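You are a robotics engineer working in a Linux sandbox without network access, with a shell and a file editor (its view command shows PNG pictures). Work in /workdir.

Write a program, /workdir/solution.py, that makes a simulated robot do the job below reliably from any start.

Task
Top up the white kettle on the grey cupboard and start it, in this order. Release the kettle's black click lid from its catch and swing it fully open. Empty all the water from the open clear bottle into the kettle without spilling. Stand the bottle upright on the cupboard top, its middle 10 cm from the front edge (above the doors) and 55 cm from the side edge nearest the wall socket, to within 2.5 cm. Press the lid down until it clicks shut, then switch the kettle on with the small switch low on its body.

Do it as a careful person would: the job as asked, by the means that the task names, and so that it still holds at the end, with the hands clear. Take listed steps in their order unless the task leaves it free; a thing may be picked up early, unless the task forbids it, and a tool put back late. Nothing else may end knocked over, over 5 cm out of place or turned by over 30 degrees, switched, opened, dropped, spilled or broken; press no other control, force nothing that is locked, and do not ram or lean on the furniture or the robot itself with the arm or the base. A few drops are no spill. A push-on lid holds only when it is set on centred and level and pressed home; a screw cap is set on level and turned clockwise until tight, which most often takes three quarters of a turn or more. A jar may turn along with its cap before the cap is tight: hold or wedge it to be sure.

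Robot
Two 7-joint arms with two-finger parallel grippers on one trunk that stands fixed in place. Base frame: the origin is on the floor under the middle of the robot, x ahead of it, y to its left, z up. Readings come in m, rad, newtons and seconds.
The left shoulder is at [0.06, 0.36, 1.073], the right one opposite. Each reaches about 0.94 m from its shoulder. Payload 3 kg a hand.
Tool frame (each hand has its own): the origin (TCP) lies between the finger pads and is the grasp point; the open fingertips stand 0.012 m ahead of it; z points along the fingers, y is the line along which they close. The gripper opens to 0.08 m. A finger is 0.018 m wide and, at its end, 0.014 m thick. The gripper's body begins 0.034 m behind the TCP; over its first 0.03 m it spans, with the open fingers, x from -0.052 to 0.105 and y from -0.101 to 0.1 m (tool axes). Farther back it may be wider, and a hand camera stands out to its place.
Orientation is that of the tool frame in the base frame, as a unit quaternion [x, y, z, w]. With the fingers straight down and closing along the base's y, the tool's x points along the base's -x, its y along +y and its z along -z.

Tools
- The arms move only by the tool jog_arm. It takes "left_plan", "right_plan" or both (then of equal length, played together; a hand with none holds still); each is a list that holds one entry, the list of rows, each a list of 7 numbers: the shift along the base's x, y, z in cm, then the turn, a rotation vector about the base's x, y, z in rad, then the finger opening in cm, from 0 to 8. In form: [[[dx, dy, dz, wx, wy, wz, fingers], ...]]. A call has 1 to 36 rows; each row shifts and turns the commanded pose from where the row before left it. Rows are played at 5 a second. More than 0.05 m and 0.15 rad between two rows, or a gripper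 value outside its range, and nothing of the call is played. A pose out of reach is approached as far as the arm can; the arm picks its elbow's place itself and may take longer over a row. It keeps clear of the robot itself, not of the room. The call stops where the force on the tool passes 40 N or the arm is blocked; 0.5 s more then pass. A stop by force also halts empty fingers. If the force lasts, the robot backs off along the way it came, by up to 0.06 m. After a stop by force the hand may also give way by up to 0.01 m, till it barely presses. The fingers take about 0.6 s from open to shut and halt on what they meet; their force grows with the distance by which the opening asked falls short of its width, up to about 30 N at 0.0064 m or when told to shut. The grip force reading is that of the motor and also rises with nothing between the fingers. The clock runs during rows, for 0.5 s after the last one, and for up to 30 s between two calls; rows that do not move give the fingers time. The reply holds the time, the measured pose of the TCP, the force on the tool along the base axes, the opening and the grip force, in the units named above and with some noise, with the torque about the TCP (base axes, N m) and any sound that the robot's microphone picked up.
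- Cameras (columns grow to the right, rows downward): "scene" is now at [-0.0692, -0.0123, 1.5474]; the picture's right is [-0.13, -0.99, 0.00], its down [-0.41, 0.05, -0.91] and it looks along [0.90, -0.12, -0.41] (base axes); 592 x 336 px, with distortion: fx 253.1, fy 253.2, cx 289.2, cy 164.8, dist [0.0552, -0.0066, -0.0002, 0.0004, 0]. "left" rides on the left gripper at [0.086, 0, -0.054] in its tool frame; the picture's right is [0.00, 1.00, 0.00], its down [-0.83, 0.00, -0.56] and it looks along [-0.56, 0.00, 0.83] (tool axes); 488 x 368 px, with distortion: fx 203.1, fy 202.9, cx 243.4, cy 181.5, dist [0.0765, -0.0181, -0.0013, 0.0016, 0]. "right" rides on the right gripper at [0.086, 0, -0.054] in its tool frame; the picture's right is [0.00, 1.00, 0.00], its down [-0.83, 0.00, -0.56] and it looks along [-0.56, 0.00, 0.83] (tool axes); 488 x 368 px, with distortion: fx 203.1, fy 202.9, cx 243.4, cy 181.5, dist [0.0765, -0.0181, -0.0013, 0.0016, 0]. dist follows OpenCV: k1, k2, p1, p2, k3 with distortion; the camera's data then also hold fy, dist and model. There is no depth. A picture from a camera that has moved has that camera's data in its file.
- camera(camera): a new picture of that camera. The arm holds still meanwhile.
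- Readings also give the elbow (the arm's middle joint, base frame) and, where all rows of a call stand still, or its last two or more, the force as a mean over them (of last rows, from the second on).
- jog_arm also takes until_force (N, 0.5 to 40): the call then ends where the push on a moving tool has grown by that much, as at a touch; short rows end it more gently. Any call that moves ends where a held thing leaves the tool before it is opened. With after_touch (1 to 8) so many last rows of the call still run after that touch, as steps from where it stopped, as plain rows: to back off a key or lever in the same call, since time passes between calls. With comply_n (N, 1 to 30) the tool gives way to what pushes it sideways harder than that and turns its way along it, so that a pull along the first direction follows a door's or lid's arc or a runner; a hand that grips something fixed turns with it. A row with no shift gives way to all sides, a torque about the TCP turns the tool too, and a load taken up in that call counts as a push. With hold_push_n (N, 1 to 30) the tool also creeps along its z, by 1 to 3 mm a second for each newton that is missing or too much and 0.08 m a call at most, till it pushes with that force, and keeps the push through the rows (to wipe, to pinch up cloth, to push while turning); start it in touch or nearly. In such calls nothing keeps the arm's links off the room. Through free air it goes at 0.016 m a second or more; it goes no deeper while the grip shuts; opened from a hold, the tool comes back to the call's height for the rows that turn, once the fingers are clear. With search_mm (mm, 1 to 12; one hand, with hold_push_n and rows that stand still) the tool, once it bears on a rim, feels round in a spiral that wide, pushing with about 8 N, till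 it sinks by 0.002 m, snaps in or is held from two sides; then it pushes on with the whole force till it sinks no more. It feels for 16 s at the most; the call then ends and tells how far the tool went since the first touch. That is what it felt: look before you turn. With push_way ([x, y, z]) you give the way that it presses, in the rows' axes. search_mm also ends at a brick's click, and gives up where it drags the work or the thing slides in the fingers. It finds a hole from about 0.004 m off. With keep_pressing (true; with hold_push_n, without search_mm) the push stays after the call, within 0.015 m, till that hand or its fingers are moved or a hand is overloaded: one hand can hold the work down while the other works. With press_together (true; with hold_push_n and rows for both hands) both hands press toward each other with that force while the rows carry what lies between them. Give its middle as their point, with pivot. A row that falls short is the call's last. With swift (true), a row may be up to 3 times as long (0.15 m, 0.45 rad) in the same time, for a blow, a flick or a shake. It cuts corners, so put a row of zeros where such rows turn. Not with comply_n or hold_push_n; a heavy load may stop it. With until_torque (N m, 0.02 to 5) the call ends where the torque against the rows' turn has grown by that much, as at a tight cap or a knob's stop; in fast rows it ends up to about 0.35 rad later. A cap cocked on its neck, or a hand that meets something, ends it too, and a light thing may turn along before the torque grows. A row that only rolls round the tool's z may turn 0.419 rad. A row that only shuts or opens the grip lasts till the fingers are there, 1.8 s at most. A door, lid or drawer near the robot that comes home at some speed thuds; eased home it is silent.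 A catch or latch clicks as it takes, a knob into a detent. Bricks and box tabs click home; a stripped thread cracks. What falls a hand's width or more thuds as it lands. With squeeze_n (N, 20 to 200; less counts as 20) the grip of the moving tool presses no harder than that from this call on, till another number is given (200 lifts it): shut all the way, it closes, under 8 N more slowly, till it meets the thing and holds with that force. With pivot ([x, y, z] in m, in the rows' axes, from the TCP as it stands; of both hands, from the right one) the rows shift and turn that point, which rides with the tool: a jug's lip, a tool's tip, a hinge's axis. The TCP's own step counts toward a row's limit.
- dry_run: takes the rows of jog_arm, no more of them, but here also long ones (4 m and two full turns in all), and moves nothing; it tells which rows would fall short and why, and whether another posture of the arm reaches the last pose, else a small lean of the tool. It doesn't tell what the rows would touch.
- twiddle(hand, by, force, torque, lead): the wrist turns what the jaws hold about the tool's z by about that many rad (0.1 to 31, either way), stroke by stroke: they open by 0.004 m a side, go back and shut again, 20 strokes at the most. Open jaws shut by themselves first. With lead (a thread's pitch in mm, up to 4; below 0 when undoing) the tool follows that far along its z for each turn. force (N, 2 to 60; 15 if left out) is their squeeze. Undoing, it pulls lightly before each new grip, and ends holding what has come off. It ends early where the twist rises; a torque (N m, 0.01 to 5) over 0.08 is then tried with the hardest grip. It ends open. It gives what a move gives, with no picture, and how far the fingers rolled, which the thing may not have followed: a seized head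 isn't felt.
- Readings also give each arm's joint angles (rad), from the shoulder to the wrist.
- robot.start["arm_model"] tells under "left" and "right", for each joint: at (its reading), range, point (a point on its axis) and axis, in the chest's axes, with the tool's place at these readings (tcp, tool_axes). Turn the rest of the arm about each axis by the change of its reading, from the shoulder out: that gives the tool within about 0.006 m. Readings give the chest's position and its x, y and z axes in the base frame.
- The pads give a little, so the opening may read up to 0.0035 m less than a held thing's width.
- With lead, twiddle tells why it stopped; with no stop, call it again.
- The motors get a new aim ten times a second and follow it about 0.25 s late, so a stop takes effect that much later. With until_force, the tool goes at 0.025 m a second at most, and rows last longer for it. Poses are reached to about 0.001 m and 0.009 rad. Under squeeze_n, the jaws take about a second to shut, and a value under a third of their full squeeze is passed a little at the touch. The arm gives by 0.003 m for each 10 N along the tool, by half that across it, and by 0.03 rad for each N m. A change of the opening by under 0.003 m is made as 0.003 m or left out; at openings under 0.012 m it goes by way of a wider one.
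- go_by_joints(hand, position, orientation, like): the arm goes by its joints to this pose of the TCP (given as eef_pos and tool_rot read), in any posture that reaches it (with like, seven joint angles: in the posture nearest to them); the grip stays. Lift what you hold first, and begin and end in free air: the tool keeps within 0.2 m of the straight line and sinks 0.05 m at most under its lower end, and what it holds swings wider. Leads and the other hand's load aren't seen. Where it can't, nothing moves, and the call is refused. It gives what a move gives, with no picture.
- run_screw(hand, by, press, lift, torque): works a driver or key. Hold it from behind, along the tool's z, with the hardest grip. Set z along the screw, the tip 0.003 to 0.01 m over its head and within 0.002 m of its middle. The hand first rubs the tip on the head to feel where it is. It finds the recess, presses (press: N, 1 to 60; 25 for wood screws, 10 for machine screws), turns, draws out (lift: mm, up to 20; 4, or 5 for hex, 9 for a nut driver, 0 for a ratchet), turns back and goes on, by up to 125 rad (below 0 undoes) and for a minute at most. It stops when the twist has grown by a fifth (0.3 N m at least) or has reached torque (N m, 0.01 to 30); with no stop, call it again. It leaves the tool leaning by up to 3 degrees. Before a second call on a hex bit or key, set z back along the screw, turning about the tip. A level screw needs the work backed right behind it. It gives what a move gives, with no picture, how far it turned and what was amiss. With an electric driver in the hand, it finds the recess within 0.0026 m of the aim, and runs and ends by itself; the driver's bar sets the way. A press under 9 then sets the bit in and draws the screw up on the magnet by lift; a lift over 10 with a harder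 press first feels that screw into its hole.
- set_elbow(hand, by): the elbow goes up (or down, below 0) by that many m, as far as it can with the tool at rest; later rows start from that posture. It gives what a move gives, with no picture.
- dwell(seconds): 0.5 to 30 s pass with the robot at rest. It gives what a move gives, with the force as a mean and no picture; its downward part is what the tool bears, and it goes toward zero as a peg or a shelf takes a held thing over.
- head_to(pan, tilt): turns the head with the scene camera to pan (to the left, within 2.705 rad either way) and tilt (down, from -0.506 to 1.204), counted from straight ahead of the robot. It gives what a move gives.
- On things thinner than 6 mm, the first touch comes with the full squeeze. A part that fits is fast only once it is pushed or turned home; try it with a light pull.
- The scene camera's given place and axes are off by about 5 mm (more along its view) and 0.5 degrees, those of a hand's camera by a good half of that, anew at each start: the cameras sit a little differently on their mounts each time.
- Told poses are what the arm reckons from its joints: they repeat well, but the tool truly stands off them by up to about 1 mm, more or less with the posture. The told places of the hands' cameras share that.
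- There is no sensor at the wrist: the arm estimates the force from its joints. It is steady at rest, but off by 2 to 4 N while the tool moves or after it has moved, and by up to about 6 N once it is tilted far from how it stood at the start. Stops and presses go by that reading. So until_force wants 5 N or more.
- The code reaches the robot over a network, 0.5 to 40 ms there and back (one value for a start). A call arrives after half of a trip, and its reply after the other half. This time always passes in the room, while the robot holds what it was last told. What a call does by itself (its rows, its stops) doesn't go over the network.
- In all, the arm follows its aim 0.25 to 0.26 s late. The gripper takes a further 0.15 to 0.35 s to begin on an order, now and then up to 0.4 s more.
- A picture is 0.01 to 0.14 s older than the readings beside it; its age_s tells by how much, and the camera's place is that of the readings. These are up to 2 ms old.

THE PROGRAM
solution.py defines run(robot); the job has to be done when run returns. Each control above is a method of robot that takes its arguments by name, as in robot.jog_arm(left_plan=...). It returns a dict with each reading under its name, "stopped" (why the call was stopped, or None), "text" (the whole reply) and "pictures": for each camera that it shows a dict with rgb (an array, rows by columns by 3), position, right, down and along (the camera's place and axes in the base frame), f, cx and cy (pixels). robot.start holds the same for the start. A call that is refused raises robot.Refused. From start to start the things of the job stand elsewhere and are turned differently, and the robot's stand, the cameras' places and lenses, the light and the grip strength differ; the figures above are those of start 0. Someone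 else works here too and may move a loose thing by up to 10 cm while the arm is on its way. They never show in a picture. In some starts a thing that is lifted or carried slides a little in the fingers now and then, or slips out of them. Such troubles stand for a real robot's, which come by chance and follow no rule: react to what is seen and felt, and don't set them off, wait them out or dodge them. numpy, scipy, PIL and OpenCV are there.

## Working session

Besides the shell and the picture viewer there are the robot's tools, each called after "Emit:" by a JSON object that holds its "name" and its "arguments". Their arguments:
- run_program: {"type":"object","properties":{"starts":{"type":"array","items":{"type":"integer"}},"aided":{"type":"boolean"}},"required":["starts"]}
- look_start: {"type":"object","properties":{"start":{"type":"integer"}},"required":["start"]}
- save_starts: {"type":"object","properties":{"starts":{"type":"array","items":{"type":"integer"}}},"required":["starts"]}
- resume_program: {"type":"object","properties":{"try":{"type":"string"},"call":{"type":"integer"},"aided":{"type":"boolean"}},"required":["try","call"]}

Start 0 reads:
t: 0.0
left_eef_pos: [0.5539, 0.1831, 1.3412]
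left_tool_rot: [0.002, 1.0, 0.001, 0.0]
left_force: [0.0, 0.0, 0.0]
left_torque: [0.0, 0.0, 0.0]
left_width: 0.08
left_grip_force: 0.1
left_joint angles: [0.283, -0.017, 0.061, 1.386, 0.0, 1.773, 0.34]
left_elbow: [0.1319, 0.3339, 1.3899]
right_eef_pos: [0.4022, -0.2706, 1.4262]
right_tool_rot: [-0.001, 1.0, -0.002, 0.0]
right_force: [0.0, 0.0, 0.0]
right_torque: [0.0, 0.0, 0.0]
right_width: 0.08
right_grip_force: 0.0
right_joint angles: [0.072, -0.405, 0.117, 1.534, 0.047, 2.011, 0.199]
right_elbow: [0.01, -0.3539, 1.3961]
chest position: [0.0, 0.0, 1.073]
chest axes: [[1.0, 0.0, 0.0], [0.0, 1.0, 0.0], [0.0, 0.0, 1.0]]
head pan, tilt: [-0.129, 0.422]
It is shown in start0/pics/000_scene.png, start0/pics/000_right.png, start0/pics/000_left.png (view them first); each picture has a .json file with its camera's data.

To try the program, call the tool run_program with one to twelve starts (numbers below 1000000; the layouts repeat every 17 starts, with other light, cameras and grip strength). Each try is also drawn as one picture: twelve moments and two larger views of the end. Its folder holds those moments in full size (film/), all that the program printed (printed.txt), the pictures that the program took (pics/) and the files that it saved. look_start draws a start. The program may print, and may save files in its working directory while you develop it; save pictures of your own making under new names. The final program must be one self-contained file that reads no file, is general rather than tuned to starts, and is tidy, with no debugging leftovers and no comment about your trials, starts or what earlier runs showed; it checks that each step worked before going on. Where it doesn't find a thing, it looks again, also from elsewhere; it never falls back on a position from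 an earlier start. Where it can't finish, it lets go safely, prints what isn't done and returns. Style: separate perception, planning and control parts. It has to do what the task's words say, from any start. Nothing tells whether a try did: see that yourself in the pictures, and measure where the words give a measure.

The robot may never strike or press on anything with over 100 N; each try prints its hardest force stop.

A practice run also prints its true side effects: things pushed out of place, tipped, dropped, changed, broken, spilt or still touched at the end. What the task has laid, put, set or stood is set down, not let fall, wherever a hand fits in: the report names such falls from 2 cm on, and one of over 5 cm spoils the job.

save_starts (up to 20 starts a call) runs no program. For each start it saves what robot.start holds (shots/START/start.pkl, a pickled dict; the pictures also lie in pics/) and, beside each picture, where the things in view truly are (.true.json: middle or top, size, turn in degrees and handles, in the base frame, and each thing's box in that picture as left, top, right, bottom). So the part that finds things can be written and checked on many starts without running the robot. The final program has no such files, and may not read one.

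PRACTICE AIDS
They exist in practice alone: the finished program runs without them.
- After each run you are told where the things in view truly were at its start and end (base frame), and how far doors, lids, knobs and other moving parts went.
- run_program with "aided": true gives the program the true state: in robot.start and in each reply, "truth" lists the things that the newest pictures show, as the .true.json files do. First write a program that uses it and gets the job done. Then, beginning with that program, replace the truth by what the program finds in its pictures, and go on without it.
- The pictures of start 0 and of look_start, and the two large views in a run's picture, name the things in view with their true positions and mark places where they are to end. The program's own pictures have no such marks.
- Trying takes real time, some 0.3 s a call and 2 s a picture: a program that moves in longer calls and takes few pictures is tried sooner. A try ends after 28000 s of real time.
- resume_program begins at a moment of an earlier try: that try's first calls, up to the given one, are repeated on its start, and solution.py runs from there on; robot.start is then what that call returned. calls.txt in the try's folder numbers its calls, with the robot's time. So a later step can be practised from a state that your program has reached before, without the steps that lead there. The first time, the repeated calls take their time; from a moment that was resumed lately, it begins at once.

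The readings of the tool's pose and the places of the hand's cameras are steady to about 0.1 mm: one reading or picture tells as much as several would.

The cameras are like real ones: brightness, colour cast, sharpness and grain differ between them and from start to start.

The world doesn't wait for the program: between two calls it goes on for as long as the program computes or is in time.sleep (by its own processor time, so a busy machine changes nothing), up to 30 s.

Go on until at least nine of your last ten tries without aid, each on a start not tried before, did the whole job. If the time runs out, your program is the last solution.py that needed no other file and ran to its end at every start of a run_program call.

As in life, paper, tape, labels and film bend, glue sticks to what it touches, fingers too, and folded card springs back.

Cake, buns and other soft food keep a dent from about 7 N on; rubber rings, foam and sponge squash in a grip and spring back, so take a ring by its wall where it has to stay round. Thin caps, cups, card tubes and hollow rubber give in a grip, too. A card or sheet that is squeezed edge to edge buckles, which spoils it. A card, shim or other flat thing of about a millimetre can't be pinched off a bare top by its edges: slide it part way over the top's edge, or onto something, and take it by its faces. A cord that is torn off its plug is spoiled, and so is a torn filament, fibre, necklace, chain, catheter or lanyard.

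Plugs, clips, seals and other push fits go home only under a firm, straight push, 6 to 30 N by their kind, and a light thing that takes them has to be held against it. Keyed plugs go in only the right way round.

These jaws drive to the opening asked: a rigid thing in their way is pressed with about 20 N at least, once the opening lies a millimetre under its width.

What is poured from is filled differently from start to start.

```bash
cd /workdir; ls -laR . | head -50; cat start0/pics/*.json; nproc; free -g; python3 -c "import cv2, numpy, scipy; print(cv2.__version__, numpy.__version__, scipy.__version__)"; pip list 2>/dev/null
```

```text
.:
total 16
drwxr-xr-x  4 agent agent 4096 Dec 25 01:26 .
drwxr-xr-x 22 root  root  4096 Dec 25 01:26 ..
drwxr-xr-x  2 agent agent 4096 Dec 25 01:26 pics
drwxr-xr-x  3 agent agent 4096 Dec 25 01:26 start0

./pics:
total 8
drwxr-xr-x 2 agent agent 4096 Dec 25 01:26 .
drwxr-xr-x 4 agent agent 4096 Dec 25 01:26 ..

./start0:
total 12
drwxr-xr-x 3 agent agent 4096 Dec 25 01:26 .
drwxr-xr-x 4 agent agent 4096 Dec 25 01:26 ..
drwxr-xr-x 2 agent agent 4096 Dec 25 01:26 pics

./start0/pics:
total 796
drwxr-xr-x 2 agent agent   4096 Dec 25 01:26 .
drwxr-xr-x 3 agent agent   4096 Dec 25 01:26 ..
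-rw-r--r-- 1 agent agent    275 Jan  1  1970 000_left.json
-rw-r--r-- 1 agent agent 231221 Jan  1  1970 000_left.png
-rw-r--r-- 1 agent agent    276 Jan  1  1970 000_right.json
-rw-r--r-- 1 agent agent 257503 Jan  1  1970 000_right.png
-rw-r--r-- 1 agent agent    280 Jan  1  1970 000_scene.json
-rw-r--r-- 1 agent agent 300934 Jan  1  1970 000_scene.png
{"position": [0.4678, 0.1843, 1.3955], "right": [0.0033, 1.0, 0.0014], "down": [0.8274, -0.0036, 0.5615], "along": [0.5615, -0.0006, -0.8274], "f": 203.1, "cx": 243.4, "cy": 181.5, "fy": 202.9, "dist": [0.0765, -0.0181, -0.0013, 0.0016, 0], "model": "radial", "age_s": 0.113}{"position": [0.3157, -0.2711, 1.4803], "right": [-0.0011, 1.0, -0.0037], "down": [0.8277, 0.003, 0.5613], "along": [0.5613, -0.0025, -0.8277], "f": 203.1, "cx": 243.4, "cy": 181.5, "fy": 202.9, "dist": [0.0765, -0.0181, -0.0013, 0.0016, 0], "model": "radial", "age_s": 0.082}{"position": [-0.0692, -0.0123, 1.5474], "right": [-0.1282, -0.9918, 0.0], "down": [-0.4071, 0.0526, -0.9119], "along": [0.9043, -0.1169, -0.4105], "f": 253.1, "cx": 289.2, "cy": 164.8, "fy": 253.2, "dist": [0.0552, -0.0066, -0.0002, 0.0004, 0], "model": "radial", "age_s": 0.101}2
               total        used        free      shared  buff/cache   available
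Mem:               3           0           3           0           0           3
Swap:              0           0           0
4.12.0 2.3.5 1.16.1
```

View /workdir/start0/pics/000_scene.png

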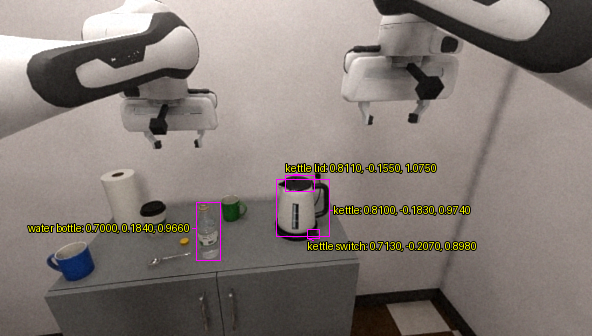

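View /workdir/start0/pics/000_right.png

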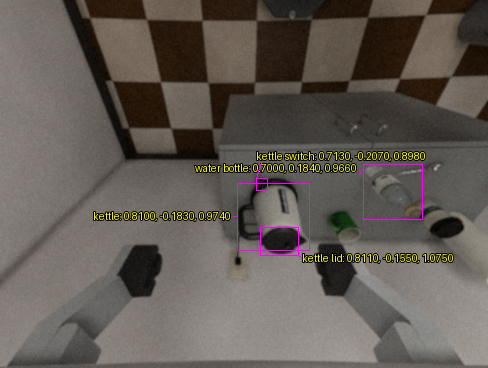

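View /workdir/start0/pics/000_left.png

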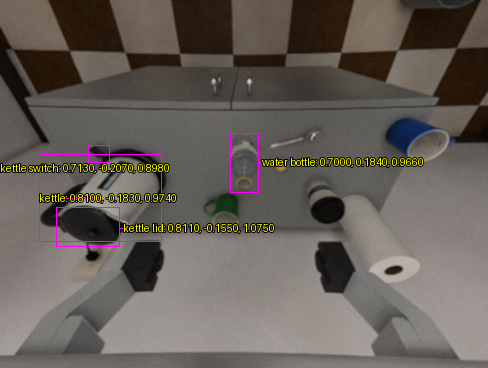

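Emit:
{"name": "save_starts", "arguments": {"starts": [0,1,2,3,4,5,6,7,8,9,10,11,12,13,14,15,16]}}

```text
shots/0: start.pkl, pics/000_scene.true.json, pics/000_right.true.json, pics/000_left.true.json
shots/1: start.pkl, pics/000_scene.true.json, pics/000_right.true.json, pics/000_left.true.json
shots/2: start.pkl, pics/000_scene.true.json, pics/000_right.true.json, pics/000_left.true.json
shots/3: start.pkl, pics/000_scene.true.json, pics/000_right.true.json, pics/000_left.true.json
shots/4: start.pkl, pics/000_scene.true.json, pics/000_right.true.json, pics/000_left.true.json
shots/5: start.pkl, pics/000_scene.true.json, pics/000_right.true.json, pics/000_left.true.json
shots/6: start.pkl, pics/000_scene.true.json, pics/000_right.true.json, pics/000_left.true.json
shots/7: start.pkl, pics/000_scene.true.json, pics/000_right.true.json, pics/000_left.true.json
shots/8: start.pkl, pics/000_scene.true.json, pics/000_right.true.json, pics/000_left.true.json
shots/9: start.pkl, pics/000_scene.true.json, pics/000_right.true.json, pics/000_left.true.json
shots/10: start.pkl, pics/000_scene.true.json, pics/000_right.true.json, pics/000_left.true.json
shots/11: start.pkl, pics/000_scene.true.json, pics/000_right.true.json, pics/000_left.true.json
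shots/12: start.pkl, pics/000_scene.true.json, pics/000_right.true.json, pics/000_left.true.json
shots/13: start.pkl, pics/000_scene.true.json, pics/000_right.true.json, pics/000_left.true.json
shots/14: start.pkl, pics/000_scene.true.json, pics/000_right.true.json, pics/000_left.true.json
shots/15: start.pkl, pics/000_scene.true.json, pics/000_right.true.json, pics/000_left.true.json
shots/16: start.pkl, pics/000_scene.true.json, pics/000_right.true.json, pics/000_left.true.json
```

Emit:
{"name": "look_start", "arguments": {"start": 1}}

```text
t: 0.0
left_eef_pos: [0.4752, 0.0984, 1.3514]
left_tool_rot: [-0.001, 1.0, 0.0, 0.0]
left_force: [0.0, 0.0, 0.0]
left_torque: [0.0, 0.0, 0.0]
left_width: 0.0799
left_grip_force: 0.1
left_joint angles: [0.466, -0.117, 0.086, 1.473, 0.01, 1.785, 0.555]
left_elbow: [0.097, 0.3341, 1.3958]
right_eef_pos: [0.4591, -0.2912, 1.3776]
right_tool_rot: [-0.002, 1.0, -0.001, -0.001]
right_force: [0.0, 0.0, 0.0]
right_torque: [0.0, 0.0, 0.0]
right_width: 0.0799
right_grip_force: 0.1
right_joint angles: [0.08, -0.344, 0.066, 1.63, 0.021, 1.855, 0.145]
right_elbow: [0.0308, -0.3569, 1.398]
chest position: [-0.0002, 0.0, 1.073]
chest axes: [[1.0, 0.0, 0.0], [0.0, 1.0, 0.0], [0.0, 0.0, 1.0]]
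head pan, tilt: [0.127, 0.639]
pictures: runs/002_start1/pics/000_scene.png, runs/002_start1/pics/000_right.png, runs/002_start1/pics/000_left.png
```

```bash
cd /workdir; cat shots/0/pics/*.true.json; echo; python3 -c "
import pickle
s=pickle.load(open('shots/0/start.pkl','rb'))
for k,v in s.items():
    if k=='pictures':
        for c,p in v.items(): print(c,{a:(b if a!='rgb' else b.shape) for a,b in p.items()})
    else: print(k,repr(v))
"; ls shots/0/pics
```

```text
{"time_s": 0.0, "things": [{"name": "kettle lid", "centre": [0.811, -0.155, 1.075], "handles": [[0.81, -0.139, 1.098]], "moves": "turns", "axis": [1.0, 0.0, 0.0], "pivot": [0.81, -0.214, 1.075], "now": -0.0, "shut_open": [0.0, 82.0], "box": [56, 207, 119, 246]}, {"name": "water bottle", "centre": [0.7, 0.184, 0.966], "size": [0.064, 0.064, 0.213], "yaw": 176.0, "tilt": 0, "foot_top_z": [0.86, 1.073], "box": [230, 133, 258, 192]}, {"name": "kettle", "centre": [0.81, -0.183, 0.974], "size": [0.219, 0.156, 0.196], "yaw": -90.0, "tilt": 0, "foot_top_z": [0.876, 1.072], "handles": [[0.81, -0.277, 0.989]], "box": [39, 154, 161, 241]}, {"name": "drinks cupboard top", "top": [0.827, 0.15, 0.86], "size": [0.99, 0.42], "yaw": -90.0}, {"name": "kettle switch", "centre": [0.713, -0.207, 0.898], "handles": [[0.709, -0.21, 0.902]], "moves": "turns", "axis": [0.5, -0.87, 0.0], "pivot": [0.747, -0.188, 0.898], "now": 0.0, "shut_open": [0.0, 14.0], "box": [88, 145, 109, 162]}]}{"time_s": 0.0, "things": [{"name": "kettle lid", "centre": [0.811, -0.155, 1.075], "handles": [[0.81, -0.139, 1.098]], "moves": "turns", "axis": [1.0, 0.0, 0.0], "pivot": [0.81, -0.214, 1.075], "now": -0.0, "shut_open": [0.0, 82.0], "box": [260, 227, 298, 255]}, {"name": "water bottle", "centre": [0.7, 0.184, 0.966], "size": [0.064, 0.064, 0.213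], "yaw": 176.0, "tilt": 0, "foot_top_z": [0.86, 1.073], "box": [363, 164, 422, 219]}, {"name": "kettle", "centre": [0.81, -0.183, 0.974], "size": [0.219, 0.156, 0.196], "yaw": -90.0, "tilt": 0, "foot_top_z": [0.876, 1.072], "handles": [[0.81, -0.277, 0.989]], "box": [237, 183, 309, 250]}, {"name": "drinks cupboard top", "top": [0.827, 0.15, 0.86], "size": [0.99, 0.42], "yaw": -90.0}, {"name": "kettle switch", "centre": [0.713, -0.207, 0.898], "handles": [[0.709, -0.21, 0.902]], "moves": "turns", "axis": [0.5, -0.87, 0.0], "pivot": [0.747, -0.188, 0.898], "now": 0.0, "shut_open": [0.0, 14.0], "box": [256, 178, 267, 190]}]}{"time_s": 0.0, "things": [{"name": "kettle lid", "centre": [0.811, -0.155, 1.075], "handles": [[0.81, -0.139, 1.098]], "moves": "turns", "axis": [1.0, 0.0, 0.0], "pivot": [0.81, -0.214, 1.075], "now": -0.0, "shut_open": [0.0, 82.0], "box": [285, 175, 314, 191]}, {"name": "water bottle", "centre": [0.7, 0.184, 0.966], "size": [0.064, 0.064, 0.213], "yaw": 176.0, "tilt": 0, "foot_top_z": [0.86, 1.073], "box": [196, 202, 220, 260]}, {"name": "kettle", "centre": [0.81, -0.183, 0.974], "size": [0.219, 0.156, 0.196], "yaw": -90.0, "tilt": 0, "foot_top_z": [0.876, 1.072], "handles": [[0.81, -0.277, 0.989]], "box": [276, 179, 329, 236]}, {"name": "drinks cupboard top", "top": [0.827, 0.15, 0.86], "size": [0.99, 0.42], "yaw": -90.0}, {"name": "kettle switch", "centre": [0.713, -0.207, 0.898], "handles": [[0.709, -0.21, 0.902]], "moves": "turns", "axis": [0.5, -0.87, 0.0], "pivot": [0.747, -0.188, 0.898], "now": 0.0, "shut_open": [0.0, 14.0], "box": [307, 229, 319, 238]}]}
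stopped None
text 't: 0.0\nleft_eef_pos: [0.5539, 0.1831, 1.3412]\nleft_tool_rot: [0.002, 1.0, 0.001, 0.0]\nleft_force: [0.0, 0.0, 0.0]\nleft_torque: [0.0, 0.0, 0.0]\nleft_width: 0.08\nleft_grip_force: 0.1\nleft_joint angles: [0.283, -0.017, 0.061, 1.386, 0.0, 1.773, 0.34]\nleft_elbow: [0.1319, 0.3339, 1.3899]\nright_eef_pos: [0.4022, -0.2706, 1.4262]\nright_tool_rot: [-0.001, 1.0, -0.002, 0.0]\nright_force: [0.0, 0.0, 0.0]\nright_torque: [0.0, 0.0, 0.0]\nright_width: 0.08\nright_grip_force: 0.0\nright_joint angles: [0.072, -0.405, 0.117, 1.534, 0.047, 2.011, 0.199]\nright_elbow: [0.01, -0.3539, 1.3961]\nchest position: [0.0, 0.0, 1.073]\nchest axes: [[1.0, 0.0, 0.0], [0.0, 1.0, 0.0], [0.0, 0.0, 1.0]]\nhead pan, tilt: [-0.129, 0.422]'
t 0.0
left_eef_pos [0.5539, 0.1831, 1.3412]
left_tool_rot [0.002, 1.0, 0.001, 0.0]
left_force [0.0, 0.0, 0.0]
left_torque [0.0, 0.0, 0.0]
left_width 0.08
left_grip_force 0.1
left_joint angles [0.283, -0.017, 0.061, 1.386, 0.0, 1.773, 0.34]
left_elbow [0.1319, 0.3339, 1.3899]
right_eef_pos [0.4022, -0.2706, 1.4262]
right_tool_rot [-0.001, 1.0, -0.002, 0.0]
right_force [0.0, 0.0, 0.0]
right_torque [0.0, 0.0, 0.0]
right_width 0.08
right_grip_force 0.0
right_joint angles [0.072, -0.405, 0.117, 1.534, 0.047, 2.011, 0.199]
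right_elbow [0.01, -0.3539, 1.3961]
chest position [0.0, 0.0, 1.073]
chest axes [[1.0, 0.0, 0.0], [0.0, 1.0, 0.0], [0.0, 0.0, 1.0]]
head pan, tilt [-0.129, 0.422]
scene {'position': array([-0.0692, -0.0123,  1.5474]), 'right': array([-0.1282, -0.9918,  0.    ]), 'down': array([-0.4071,  0.0526, -0.9119]), 'along': array([ 0.9043, -0.1169, -0.4105]), 'f': 253.1, 'cx': 289.2, 'cy': 164.8, 'fy': 253.2, 'dist': array([ 0.0552, -0.0066, -0.0002,  0.0004,  0.    ]), 'model': 'radial', 'age_s': 0.101, 'rgb': (336, 592, 3)}
right {'position': array([ 0.3157, -0.2711,  1.4803]), 'right': array([-0.0011,  1.    , -0.0037]), 'down': array([0.8277, 0.003 , 0.5613]), 'along': array([ 0.5613, -0.0025, -0.8277]), 'f': 203.1, 'cx': 243.4, 'cy': 181.5, 'fy': 202.9, 'dist': array([ 0.0765, -0.0181, -0.0013,  0.0016,  0.    ]), 'model': 'radial', 'age_s': 0.082, 'rgb': (368, 488, 3)}
left {'position': array([0.4678, 0.1843, 1.3955]), 'right': array([0.0033, 1.    , 0.0014]), 'down': array([ 0.8274, -0.0036,  0.5615]), 'along': array([ 5.615e-01, -6.000e-04, -8.274e-01]), 'f': 203.1, 'cx': 243.4, 'cy': 181.5, 'fy': 202.9, 'dist': array([ 0.0765, -0.0181, -0.0013,  0.0016,  0.    ]), 'model': 'radial', 'age_s': 0.113, 'rgb': (368, 488, 3)}
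arm_model {'left': {'at': [0.28274, -0.0171, 0.06074, 1.38579, -0.00035, 1.77378, 0.34051], 'range': [[-2.86234, 2.86234], [-1.72788, 1.72788], [-2.86234, 2.86234], [0.10472, 3.03687], [-2.86234, 2.86234], [-0.57596, 3.12414], [-3.64774, 2.07694]], 'point': [[0.06, 0.36, 0.0], [0.06, 0.36, 0.0], [0.0548, 0.3615, 0.316], [0.1325, 0.3337, 0.3174], [0.4711, 0.2125, 0.4753], [0.4711, 0.2125, 0.4753], [0.5539, 0.183, 0.3682]], 'axis': [[0.0, 0.0, -1.0], [0.2789, 0.9603, 0.0], [0.0164, -0.0048, -0.9999], [0.3367, 0.9416, 0.001], [-0.9224, 0.3301, -0.2007], [0.3367, 0.9416, 0.0013], [0.0004, -0.0015, 1.0]], 'slides': [False, False, False, False, False, False, False], 'tcp': [0.5539, 0.1832, 0.2682], 'tool_axes': [[-1.0, 0.0028, 0.0004], [0.0028, 1.0, 0.0015], [-0.0004, 0.0015, -1.0]]}, 'right': {'at': [0.07191, -0.40422, 0.11729, 1.53345, 0.04712, 2.01097, 0.19827], 'range': [[-2.86234, 2.86234], [-1.72788, 1.72788], [-2.86234, 2.86234], [0.10472, 3.03687], [-2.86234, 2.86234], [-0.57596, 3.12414], [-3.64774, 2.07694]], 'point': [[0.06, -0.36, 0.0], [0.06, -0.36, 0.0], [-0.064, -0.3689, 0.2905], [0.0105, -0.3539, 0.3228], [0.316, -0.2873, 0.5604], [0.316, -0.2873, 0.5604], [0.4021, -0.2702, 0.4533]], 'axis': [[0.0, 0.0, 1.0], [-0.0718, 0.9974, 0.0], [-0.3923, -0.0282, 0.9194], [-0.1786, 0.9828, -0.046], [0.887, 0.1811, 0.4247], [-0.1984, 0.9801, -0.0034], [-0.0008, -0.0036, -1.0]], 'slides': [False, False, False, False, False, False, False], 'tcp': [0.4021, -0.2705, 0.3533], 'tool_axes': [[-1.0, -0.0015, 0.0008], [-0.0015, 1.0, -0.0036], [-0.0008, -0.0036, -1.0]]}}
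000_left.json
000_left.png
000_left.true.json
000_right.json
000_right.png
000_right.true.json
000_scene.json
000_scene.png
000_scene.true.json
```

```bash
cd /workdir; mkdir -p dev; cat > dev/mont.py <<'E'
import sys, cv2, numpy as np
def mont(files, cols, scale=1.0, labels=None):
    ims=[cv2.imread(f) if isinstance(f,str) else f for f in files]
    ims=[cv2.resize(i,None,fx=scale,fy=scale,interpolation=cv2.INTER_CUBIC if scale>1 else cv2.INTER_AREA) if scale!=1 else i.copy() for i in ims]
    h=max(i.shape[0] for i in ims); w=max(i.shape[1] for i in ims)
    rows=(len(ims)+cols-1)//cols
    out=np.zeros((rows*h,cols*w,3),np.uint8)
    for k,i in enumerate(ims):
        if labels: cv2.putText(i,str(labels[k]),(3,14),0,0.5,(0,255,255),1)
        out[k//cols*h:k//cols*h+i.shape[0],k%cols*w:k%cols*w+i.shape[1]]=i
    return out
if __name__=='__main__':
    o,cols,sc=sys.argv[1],int(sys.argv[2]),float(sys.argv[3])
    fs=sys.argv[4:]
    cv2.imwrite(o,mont(fs,cols,sc,[f[-32:] for f in fs]))
E
python3 dev/mont.py /tmp/a.png 3 1 shots/{0,1,2,3,4,5,6,7,8}/pics/000_scene.png; python3 dev/mont.py /tmp/b.png 3 1 shots/{9,10,11,12,13,14,15,16}/pics/000_scene.png
```

```text
(no output)
```

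View /tmp/a.png

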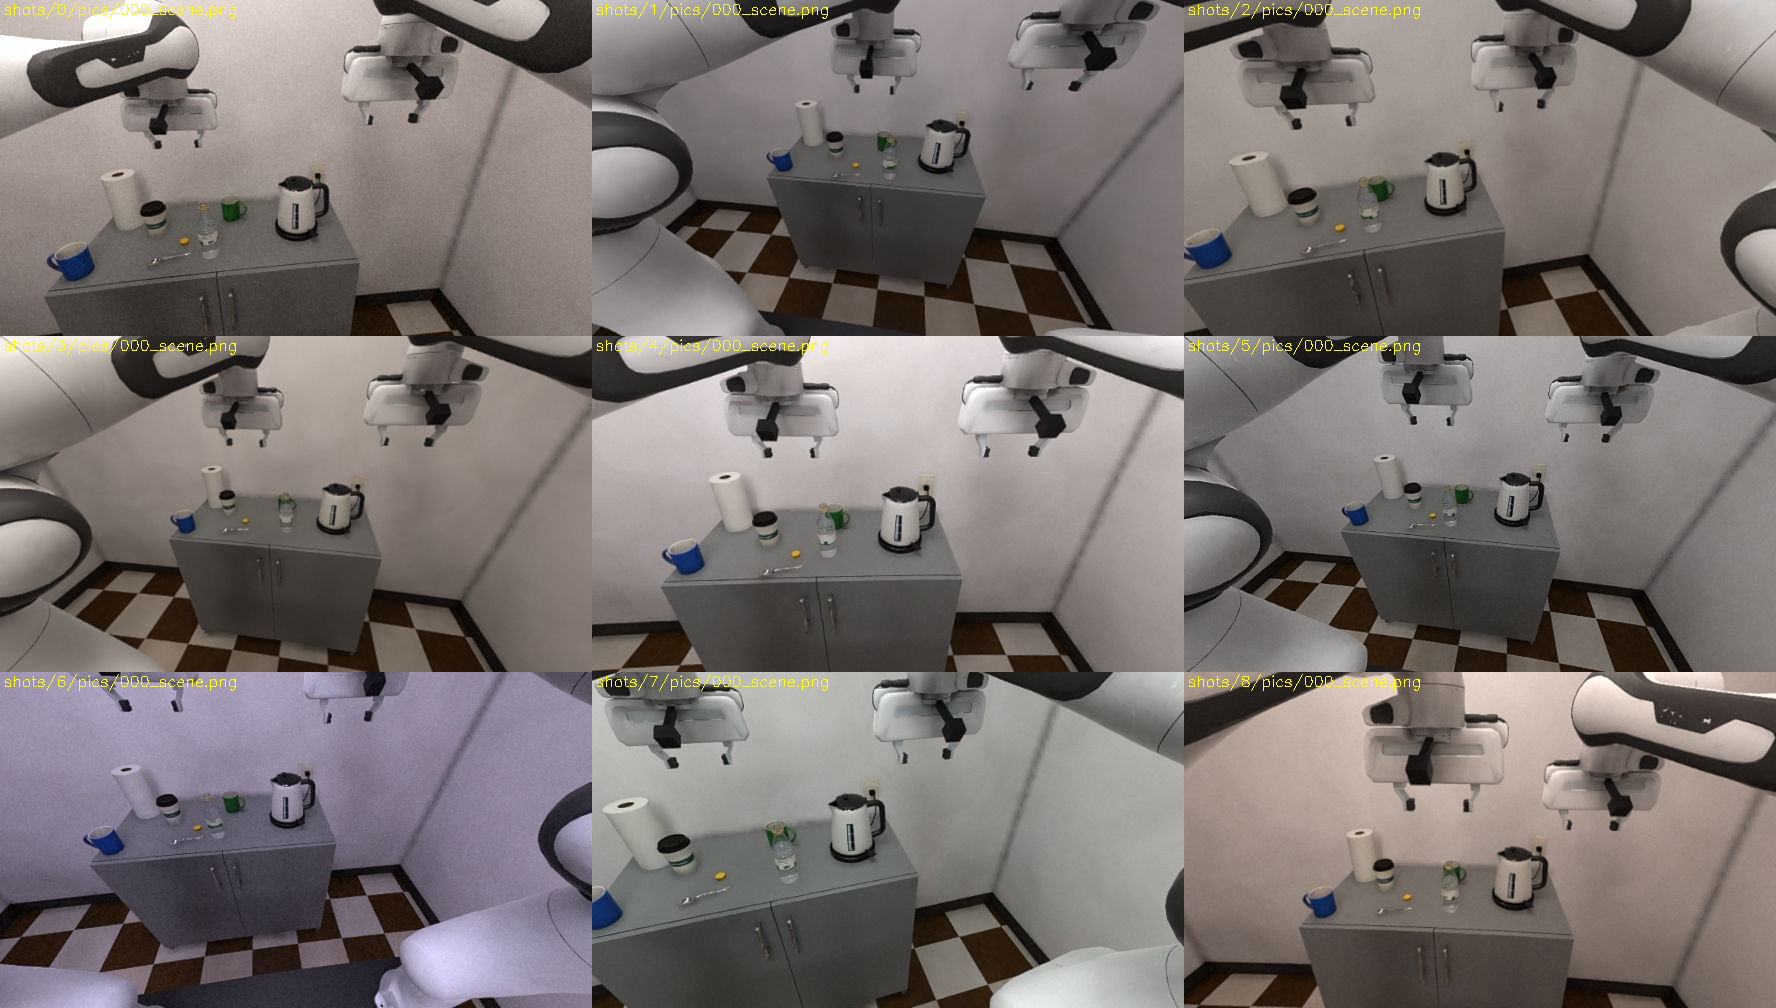

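View /tmp/b.png

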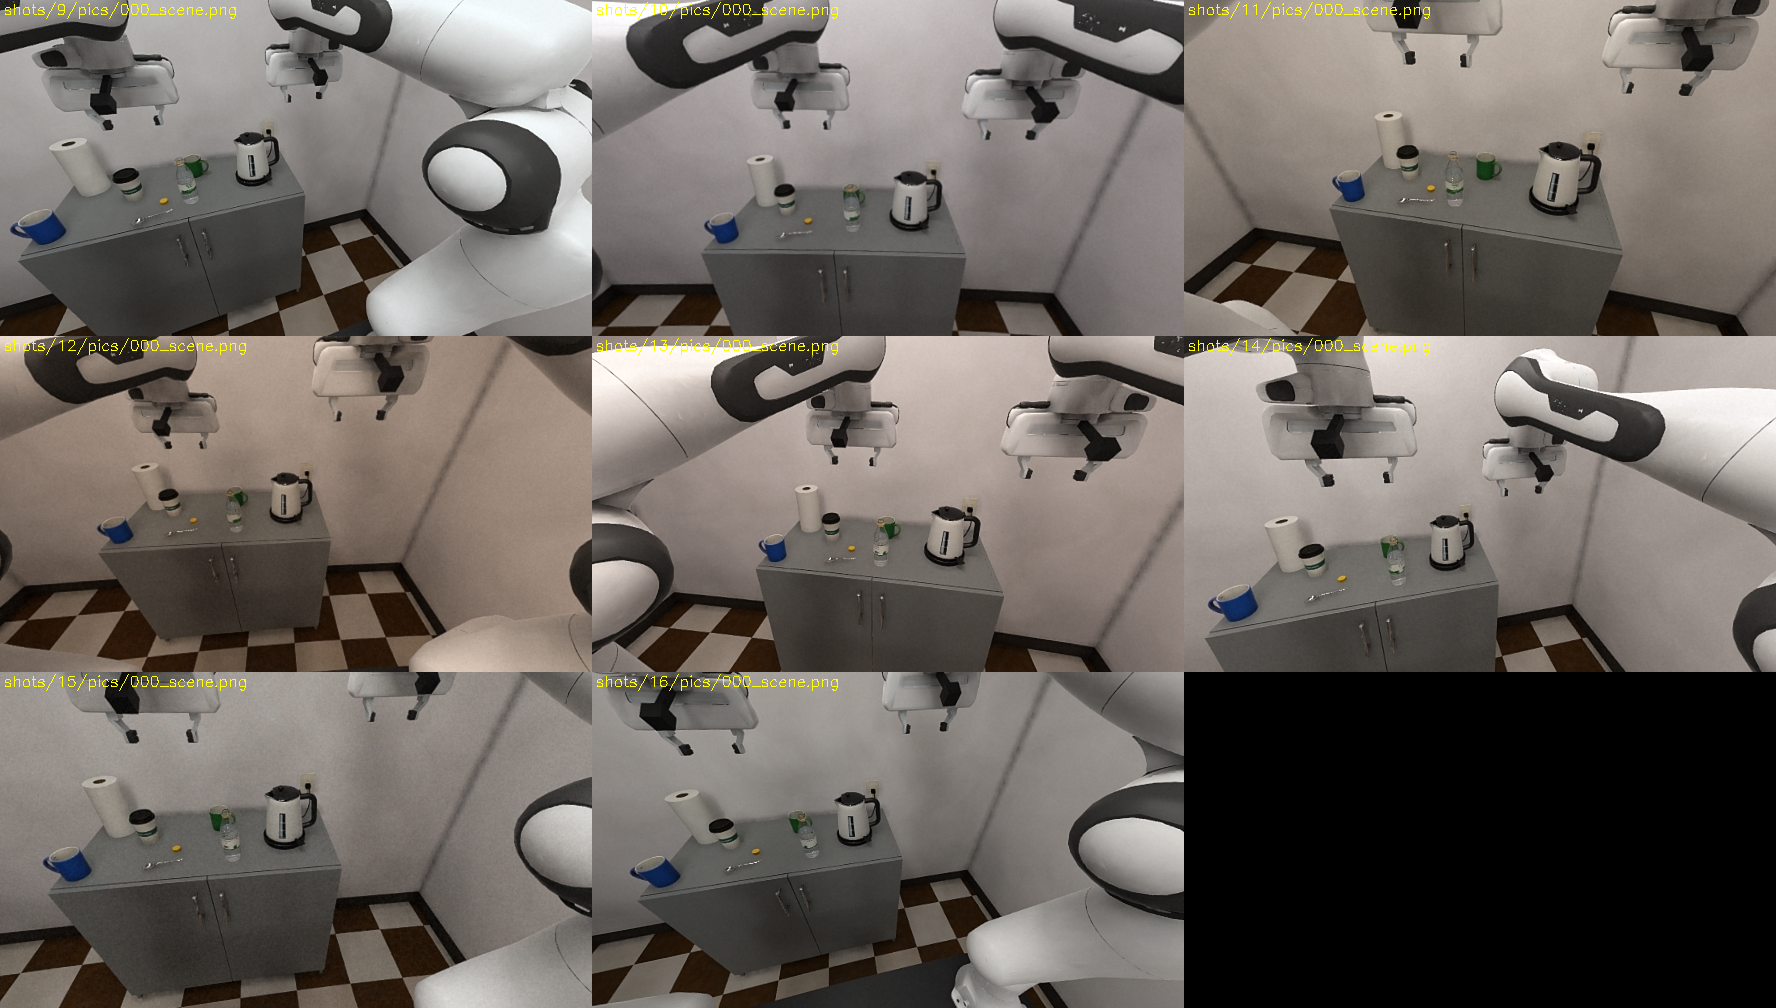

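```bash
cd /workdir; cat > dev/tab.py <<'E'
import json,pickle,numpy as np,glob,sys
np.set_printoptions(precision=3,suppress=True,linewidth=200)
for s in sorted(int(x.split('/')[1]) for x in glob.glob('shots/*')):
    T={}
    for c in ['scene','left','right']:
        for t in json.load(open(f'shots/{s}/pics/000_{c}.true.json'))['things']: T[t['name']]=t
    st=pickle.load(open(f'shots/{s}/start.pkl','rb'))
    c=T['drinks cupboard top']; y=np.radians(c['yaw']+90)
    R=np.array([[np.cos(y),-np.sin(y),0],[np.sin(y),np.cos(y),0],[0,0,1]])
    o=np.array(c['top'])+R@np.array([-0.21,-0.495,0])
    L=lambda p:R.T@(np.array(p)-o)
    k=T['kettle'];b=T['water bottle'];l=T['kettle lid'];w=T['kettle switch']
    print(s,'cup',c['top'],c['size'],c['yaw'],'corner',o,'chest',st['chest position'] if 'chest position' in st else st['text'].split('chest position')[1][:25])
    print('   kettle',k['centre'],L(k['centre']),k['yaw']-c['yaw'],k['size'],'bottle',b['centre'],L(b['centre']),b['size'],b['yaw'])
    print('   lid',L(l['centre']),L(l['handles'][0]),L(l['pivot']),l['axis'],l['shut_open'],'sw',L(w['centre']),L(w['handles'][0]),L(w['pivot']),w['axis'], list(T.keys())[5:])
    print('   cams',[(n,p['rgb'].shape[:2],p['f']) for n,p in st['pictures'].items()], st['left_eef_pos'],st['right_eef_pos'])
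E
python3 dev/tab.py
```

```text
0 cup [0.827, 0.15, 0.86] [0.99, 0.42] -90.0 corner [ 0.617 -0.345  0.86 ] chest [0.0, 0.0, 1.073]
   kettle [0.81, -0.183, 0.974] [0.193 0.162 0.114] 0.0 [0.219, 0.156, 0.196] bottle [0.7, 0.184, 0.966] [0.083 0.529 0.106] [0.064, 0.064, 0.213] 176.0
   lid [0.194 0.19  0.215] [0.193 0.206 0.238] [0.193 0.131 0.215] [1.0, 0.0, 0.0] [0.0, 82.0] sw [0.096 0.138 0.038] [0.092 0.135 0.042] [0.13  0.157 0.038] [0.5, -0.87, 0.0] []
   cams [('scene', (336, 592), 253.1), ('right', (368, 488), 203.1), ('left', (368, 488), 203.1)] [0.5539, 0.1831, 1.3412] [0.4022, -0.2706, 1.4262]
1 cup [0.877, 0.15, 0.86] [0.99, 0.42] -90.0 corner [ 0.667 -0.345  0.86 ] chest [-0.0002, 0.0, 1.073]
   kettle [0.86, -0.183, 0.974] [0.193 0.162 0.114] 0.0 [0.219, 0.156, 0.196] bottle [0.73, 0.073, 0.966] [0.063 0.418 0.106] [0.064, 0.064, 0.213] -39.0
   lid [0.194 0.19  0.215] [0.193 0.206 0.238] [0.193 0.131 0.215] [1.0, 0.0, 0.0] [0.0, 82.0] sw [0.096 0.138 0.038] [0.092 0.135 0.042] [0.13  0.157 0.038] [0.5, -0.87, 0.0] []
   cams [('scene', (336, 592), 216.9), ('right', (368, 488), 203.1), ('left', (368, 488), 203.1)] [0.4752, 0.0984, 1.3514] [0.4591, -0.2912, 1.3776]
2 cup [0.877, 0.2, 0.86] [0.99, 0.42] -90.0 corner [ 0.667 -0.295  0.86 ] chest [0.0001, 0.0, 1.073]
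   kettle [0.86, -0.133, 0.974] [0.193 0.162 0.114] 0.0 [0.219, 0.156, 0.196] bottle [0.768, 0.184, 0.966] [0.101 0.479 0.106] [0.064, 0.064, 0.213] -136.0
   lid [0.194 0.19  0.215] [0.193 0.206 0.238] [0.193 0.131 0.215] [1.0, 0.0, 0.0] [0.0, 82.0] sw [0.096 0.138 0.038] [0.092 0.135 0.042] [0.13  0.157 0.038] [0.5, -0.87, 0.0] []
   cams [('scene', (336, 592), 265.7), ('right', (368, 488), 203.1), ('left', (368, 488), 203.1)] [0.4598, 0.1546, 1.3776] [0.4284, -0.2281, 1.3978]
3 cup [0.877, 0.2, 0.86] [0.99, 0.42] -90.0 corner [ 0.667 -0.295  0.86 ] chest [-0.0, -0.0001, 1.073]
   kettle [0.86, -0.133, 0.974] [0.193 0.162 0.114] 0.0 [0.219, 0.156, 0.196] bottle [0.785, 0.141, 0.966] [0.118 0.436 0.106] [0.064, 0.064, 0.213] 40.0
   lid [0.194 0.19  0.215] [0.193 0.206 0.238] [0.193 0.132 0.215] [1.0, 0.0, 0.0] [0.0, 82.0] sw [0.096 0.138 0.038] [0.092 0.135 0.042] [0.13  0.157 0.038] [0.5, -0.87, 0.0] []
   cams [('scene', (336, 592), 207.5), ('right', (368, 488), 203.1), ('left', (368, 488), 203.1)] [0.4786, 0.2022, 1.3889] [0.447, -0.1884, 1.4106]
4 cup [0.827, 0.2, 0.86] [0.99, 0.42] -90.0 corner [ 0.617 -0.295  0.86 ] chest [0.0001, 0.0, 1.073]
   kettle [0.81, -0.133, 0.974] [0.193 0.162 0.114] 0.0 [0.219, 0.156, 0.196] bottle [0.735, 0.179, 0.966] [0.118 0.474 0.106] [0.064, 0.064, 0.213] 91.0
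   lid [0.194 0.19  0.215] [0.193 0.206 0.238] [0.193 0.131 0.215] [1.0, 0.0, 0.0] [0.0, 82.0] sw [0.096 0.138 0.038] [0.092 0.135 0.042] [0.13  0.157 0.038] [0.5, -0.87, 0.0] []
   cams [('scene', (336, 592), 264.2), ('right', (368, 488), 203.1), ('left', (368, 488), 203.1)] [0.4556, 0.1672, 1.361] [0.4128, -0.2542, 1.3749]
5 cup [0.827, 0.25, 0.86] [0.99, 0.42] -90.0 corner [ 0.617 -0.245  0.86 ] chest [-0.0001, 0.0002, 1.073]
   kettle [0.81, -0.083, 0.974] [0.193 0.162 0.114] 0.0 [0.219, 0.156, 0.196] bottle [0.715, 0.246, 0.966] [0.098 0.491 0.106] [0.064, 0.064, 0.213] 132.0
   lid [0.194 0.19  0.215] [0.193 0.206 0.238] [0.193 0.131 0.215] [1.0, 0.0, 0.0] [0.0, 82.0] sw [0.096 0.138 0.038] [0.092 0.135 0.042] [0.13  0.157 0.038] [0.5, -0.87, 0.0] []
   cams [('scene', (336, 592), 210.3), ('right', (368, 488), 203.1), ('left', (368, 488), 203.1)] [0.4461, 0.1898, 1.409] [0.4822, -0.1805, 1.3658]
6 cup [0.827, 0.2, 0.86] [0.99, 0.42] -90.0 corner [ 0.617 -0.295  0.86 ] chest [0.0001, 0.0002, 1.073]
   kettle [0.81, -0.133, 0.974] [0.193 0.162 0.114] 0.0 [0.219, 0.156, 0.196] bottle [0.716, 0.229, 0.966] [0.099 0.524 0.106] [0.064, 0.064, 0.213] -90.0
   lid [0.194 0.19  0.215] [0.193 0.206 0.238] [0.193 0.131 0.215] [1.0, 0.0, 0.0] [0.0, 82.0] sw [0.096 0.138 0.038] [0.092 0.135 0.042] [0.13  0.157 0.038] [0.5, -0.87, 0.0] []
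   cams [('scene', (336, 592), 213.6), ('right', (368, 488), 203.1), ('left', (368, 488), 203.1)] [0.4425, 0.1993, 1.422] [0.4428, -0.1987, 1.3946]
7 cup [0.827, 0.15, 0.86] [0.99, 0.42] -90.0 corner [ 0.617 -0.345  0.86 ] chest [-0.0001, 0.0001, 1.073]
   kettle [0.81, -0.183, 0.974] [0.193 0.162 0.114] 0.0 [0.219, 0.156, 0.196] bottle [0.704, 0.091, 0.966] [0.087 0.436 0.106] [0.064, 0.064, 0.213] 157.0
   lid [0.194 0.19  0.215] [0.193 0.206 0.238] [0.193 0.132 0.215] [1.0, 0.0, 0.0] [0.0, 82.0] sw [0.097 0.138 0.038] [0.092 0.135 0.042] [0.13  0.157 0.038] [0.5, -0.87, 0.0] []
   cams [('scene', (336, 592), 274.5), ('right', (368, 488), 203.1), ('left', (368, 488), 203.1)] [0.5395, 0.1718, 1.3437] [0.4166, -0.2492, 1.358]Traceback (most recent call last):
  File "/workdir/dev/tab.py", line 8, in <module>
    c=T['drinks cupboard top']; y=np.radians(c['yaw']+90)
      ~^^^^^^^^^^^^^^^^^^^^^^^
KeyError: 'drinks cupboard top'
```

```bash
cd /workdir; cat > dev/tab.py <<'E'
import json,pickle,numpy as np,glob,sys
np.set_printoptions(precision=3,suppress=True,linewidth=200)
for s in sorted(int(x.split('/')[1]) for x in glob.glob('shots/*')):
    T={}
    for c in ['scene','left','right']:
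        for t in json.load(open(f'shots/{s}/pics/000_{c}.true.json'))['things']: T[t['name']]=t
    st=pickle.load(open(f'shots/{s}/start.pkl','rb'))
    k=T['kettle'];b=T['water bottle'];l=T['kettle lid'];w=T['kettle switch']
    c=T.get('drinks cupboard top',{})
    print(s,c.get('top'),c.get('yaw'),'K',k['centre'],k['yaw'],'B',b['centre'],np.array(b['centre'])-k['centre'],b['size'],'sw',np.array(w['centre'])-k['centre'],'chest',st['text'].split('chest position')[1][:24].strip(), st['pictures']['scene']['f'],st['pictures']['scene']['position'])
E
python3 dev/tab.py; python3 dev/mont.py /tmp/a.png 2 1.8 shots/{4,11}/pics/000_{left,right}.png
```

```text
0 [0.827, 0.15, 0.86] -90.0 K [0.81, -0.183, 0.974] -90.0 B [0.7, 0.184, 0.966] [-0.11   0.367 -0.008] [0.064, 0.064, 0.213] sw [-0.097 -0.024 -0.076] chest : [0.0, 0.0, 1.073]
ches 253.1 [-0.069 -0.012  1.547]
1 [0.877, 0.15, 0.86] -90.0 K [0.86, -0.183, 0.974] -90.0 B [0.73, 0.073, 0.966] [-0.13   0.256 -0.008] [0.064, 0.064, 0.213] sw [-0.097 -0.024 -0.076] chest : [-0.0002, 0.0, 1.073] 216.9 [-0.075  0.011  1.527]
2 [0.877, 0.2, 0.86] -90.0 K [0.86, -0.133, 0.974] -90.0 B [0.768, 0.184, 0.966] [-0.092  0.317 -0.008] [0.064, 0.064, 0.213] sw [-0.097 -0.024 -0.076] chest : [0.0001, 0.0, 1.073]
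c 265.7 [-0.072 -0.021  1.541]
3 [0.877, 0.2, 0.86] -90.0 K [0.86, -0.133, 0.974] -90.0 B [0.785, 0.141, 0.966] [-0.075  0.274 -0.008] [0.064, 0.064, 0.213] sw [-0.097 -0.024 -0.076] chest : [-0.0, -0.0001, 1.073] 207.5 [-0.071  0.012  1.537]
4 [0.827, 0.2, 0.86] -90.0 K [0.81, -0.133, 0.974] -90.0 B [0.735, 0.179, 0.966] [-0.075  0.312 -0.008] [0.064, 0.064, 0.213] sw [-0.097 -0.024 -0.076] chest : [0.0001, 0.0, 1.073]
c 264.2 [-0.07  -0.002  1.539]
5 [0.827, 0.25, 0.86] -90.0 K [0.81, -0.083, 0.974] -90.0 B [0.715, 0.246, 0.966] [-0.095  0.329 -0.008] [0.064, 0.064, 0.213] sw [-0.097 -0.024 -0.076] chest : [-0.0001, 0.0002, 1.07 210.3 [-0.073  0.013  1.532]
6 [0.827, 0.2, 0.86] -90.0 K [0.81, -0.133, 0.974] -90.0 B [0.716, 0.229, 0.966] [-0.094  0.362 -0.008] [0.064, 0.064, 0.213] sw [-0.097 -0.024 -0.076] chest : [0.0001, 0.0002, 1.073 213.6 [-0.078 -0.011  1.52 ]
7 [0.827, 0.15, 0.86] -90.0 K [0.81, -0.183, 0.974] -90.0 B [0.704, 0.091, 0.966] [-0.106  0.274 -0.008] [0.064, 0.064, 0.213] sw [-0.096 -0.024 -0.076] chest : [-0.0001, 0.0001, 1.07 274.5 [-0.076 -0.025  1.531]
8 None None K [0.86, -0.133, 0.974] -90.0 B [0.77, 0.155, 0.966] [-0.09   0.288 -0.008] [0.064, 0.064, 0.213] sw [-0.097 -0.024 -0.076] chest : [0.0, 0.0001, 1.0729] 255.0 [-0.068  0.005  1.549]
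9 [0.877, 0.15, 0.86] -90.0 K [0.86, -0.183, 0.974] -90.0 B [0.765, 0.141, 0.966] [-0.095  0.324 -0.008] [0.064, 0.064, 0.213] sw [-0.096 -0.024 -0.076] chest : [0.0001, -0.0001, 1.07 222.7 [-0.077 -0.029  1.533]
10 [0.827, 0.2, 0.86] -90.0 K [0.81, -0.133, 0.974] -90.0 B [0.739, 0.148, 0.966] [-0.071  0.281 -0.008] [0.064, 0.064, 0.213] sw [-0.097 -0.024 -0.076] chest : [-0.0001, 0.0002, 1.07 237.3 [-0.068  0.003  1.544]
11 [0.827, 0.2, 0.86] -90.0 K [0.81, -0.133, 0.974] -90.0 B [0.719, 0.257, 0.966] [-0.091  0.39  -0.008] [0.064, 0.064, 0.213] sw [-0.097 -0.024 -0.076] chest : [0.0, 0.0, 1.0731]
che 277.3 [-0.073  0.02   1.536]
12 [0.827, 0.25, 0.86] -90.0 K [0.81, -0.083, 0.974] -90.0 B [0.702, 0.198, 0.966] [-0.108  0.281 -0.008] [0.064, 0.064, 0.213] sw [-0.097 -0.024 -0.076] chest : [-0.0001, -0.0, 1.073] 204.4 [-0.073 -0.006  1.532]
13 [0.877, 0.15, 0.86] -90.0 K [0.86, -0.183, 0.974] -90.0 B [0.752, 0.13, 0.966] [-0.108  0.313 -0.008] [0.064, 0.064, 0.213] sw [-0.097 -0.024 -0.076] chest : [-0.0001, 0.0001, 1.07 235.4 [-0.07   0.013  1.546]
14 [0.877, 0.2, 0.86] -90.0 K [0.86, -0.133, 0.974] -90.0 B [0.755, 0.123, 0.966] [-0.105  0.256 -0.008] [0.064, 0.064, 0.213] sw [-0.097 -0.024 -0.076] chest : [-0.0001, 0.0001, 1.07 222.4 [-0.07  -0.021  1.551]
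15 [0.827, 0.2, 0.86] -90.0 K [0.81, -0.133, 0.974] -90.0 B [0.701, 0.113, 0.966] [-0.109  0.246 -0.008] [0.064, 0.064, 0.213] sw [-0.097 -0.024 -0.076] chest : [-0.0001, -0.0001, 1.0 253.8 [-0.075 -0.011  1.527]
16 [0.777, 0.25, 0.86] -90.0 K [0.76, -0.083, 0.974] -90.0 B [0.659, 0.155, 0.966] [-0.101  0.238 -0.008] [0.064, 0.064, 0.213] sw [-0.097 -0.024 -0.076] chest : [-0.0001, 0.0002, 1.07 200.9 [-0.078 -0.018  1.523]
```

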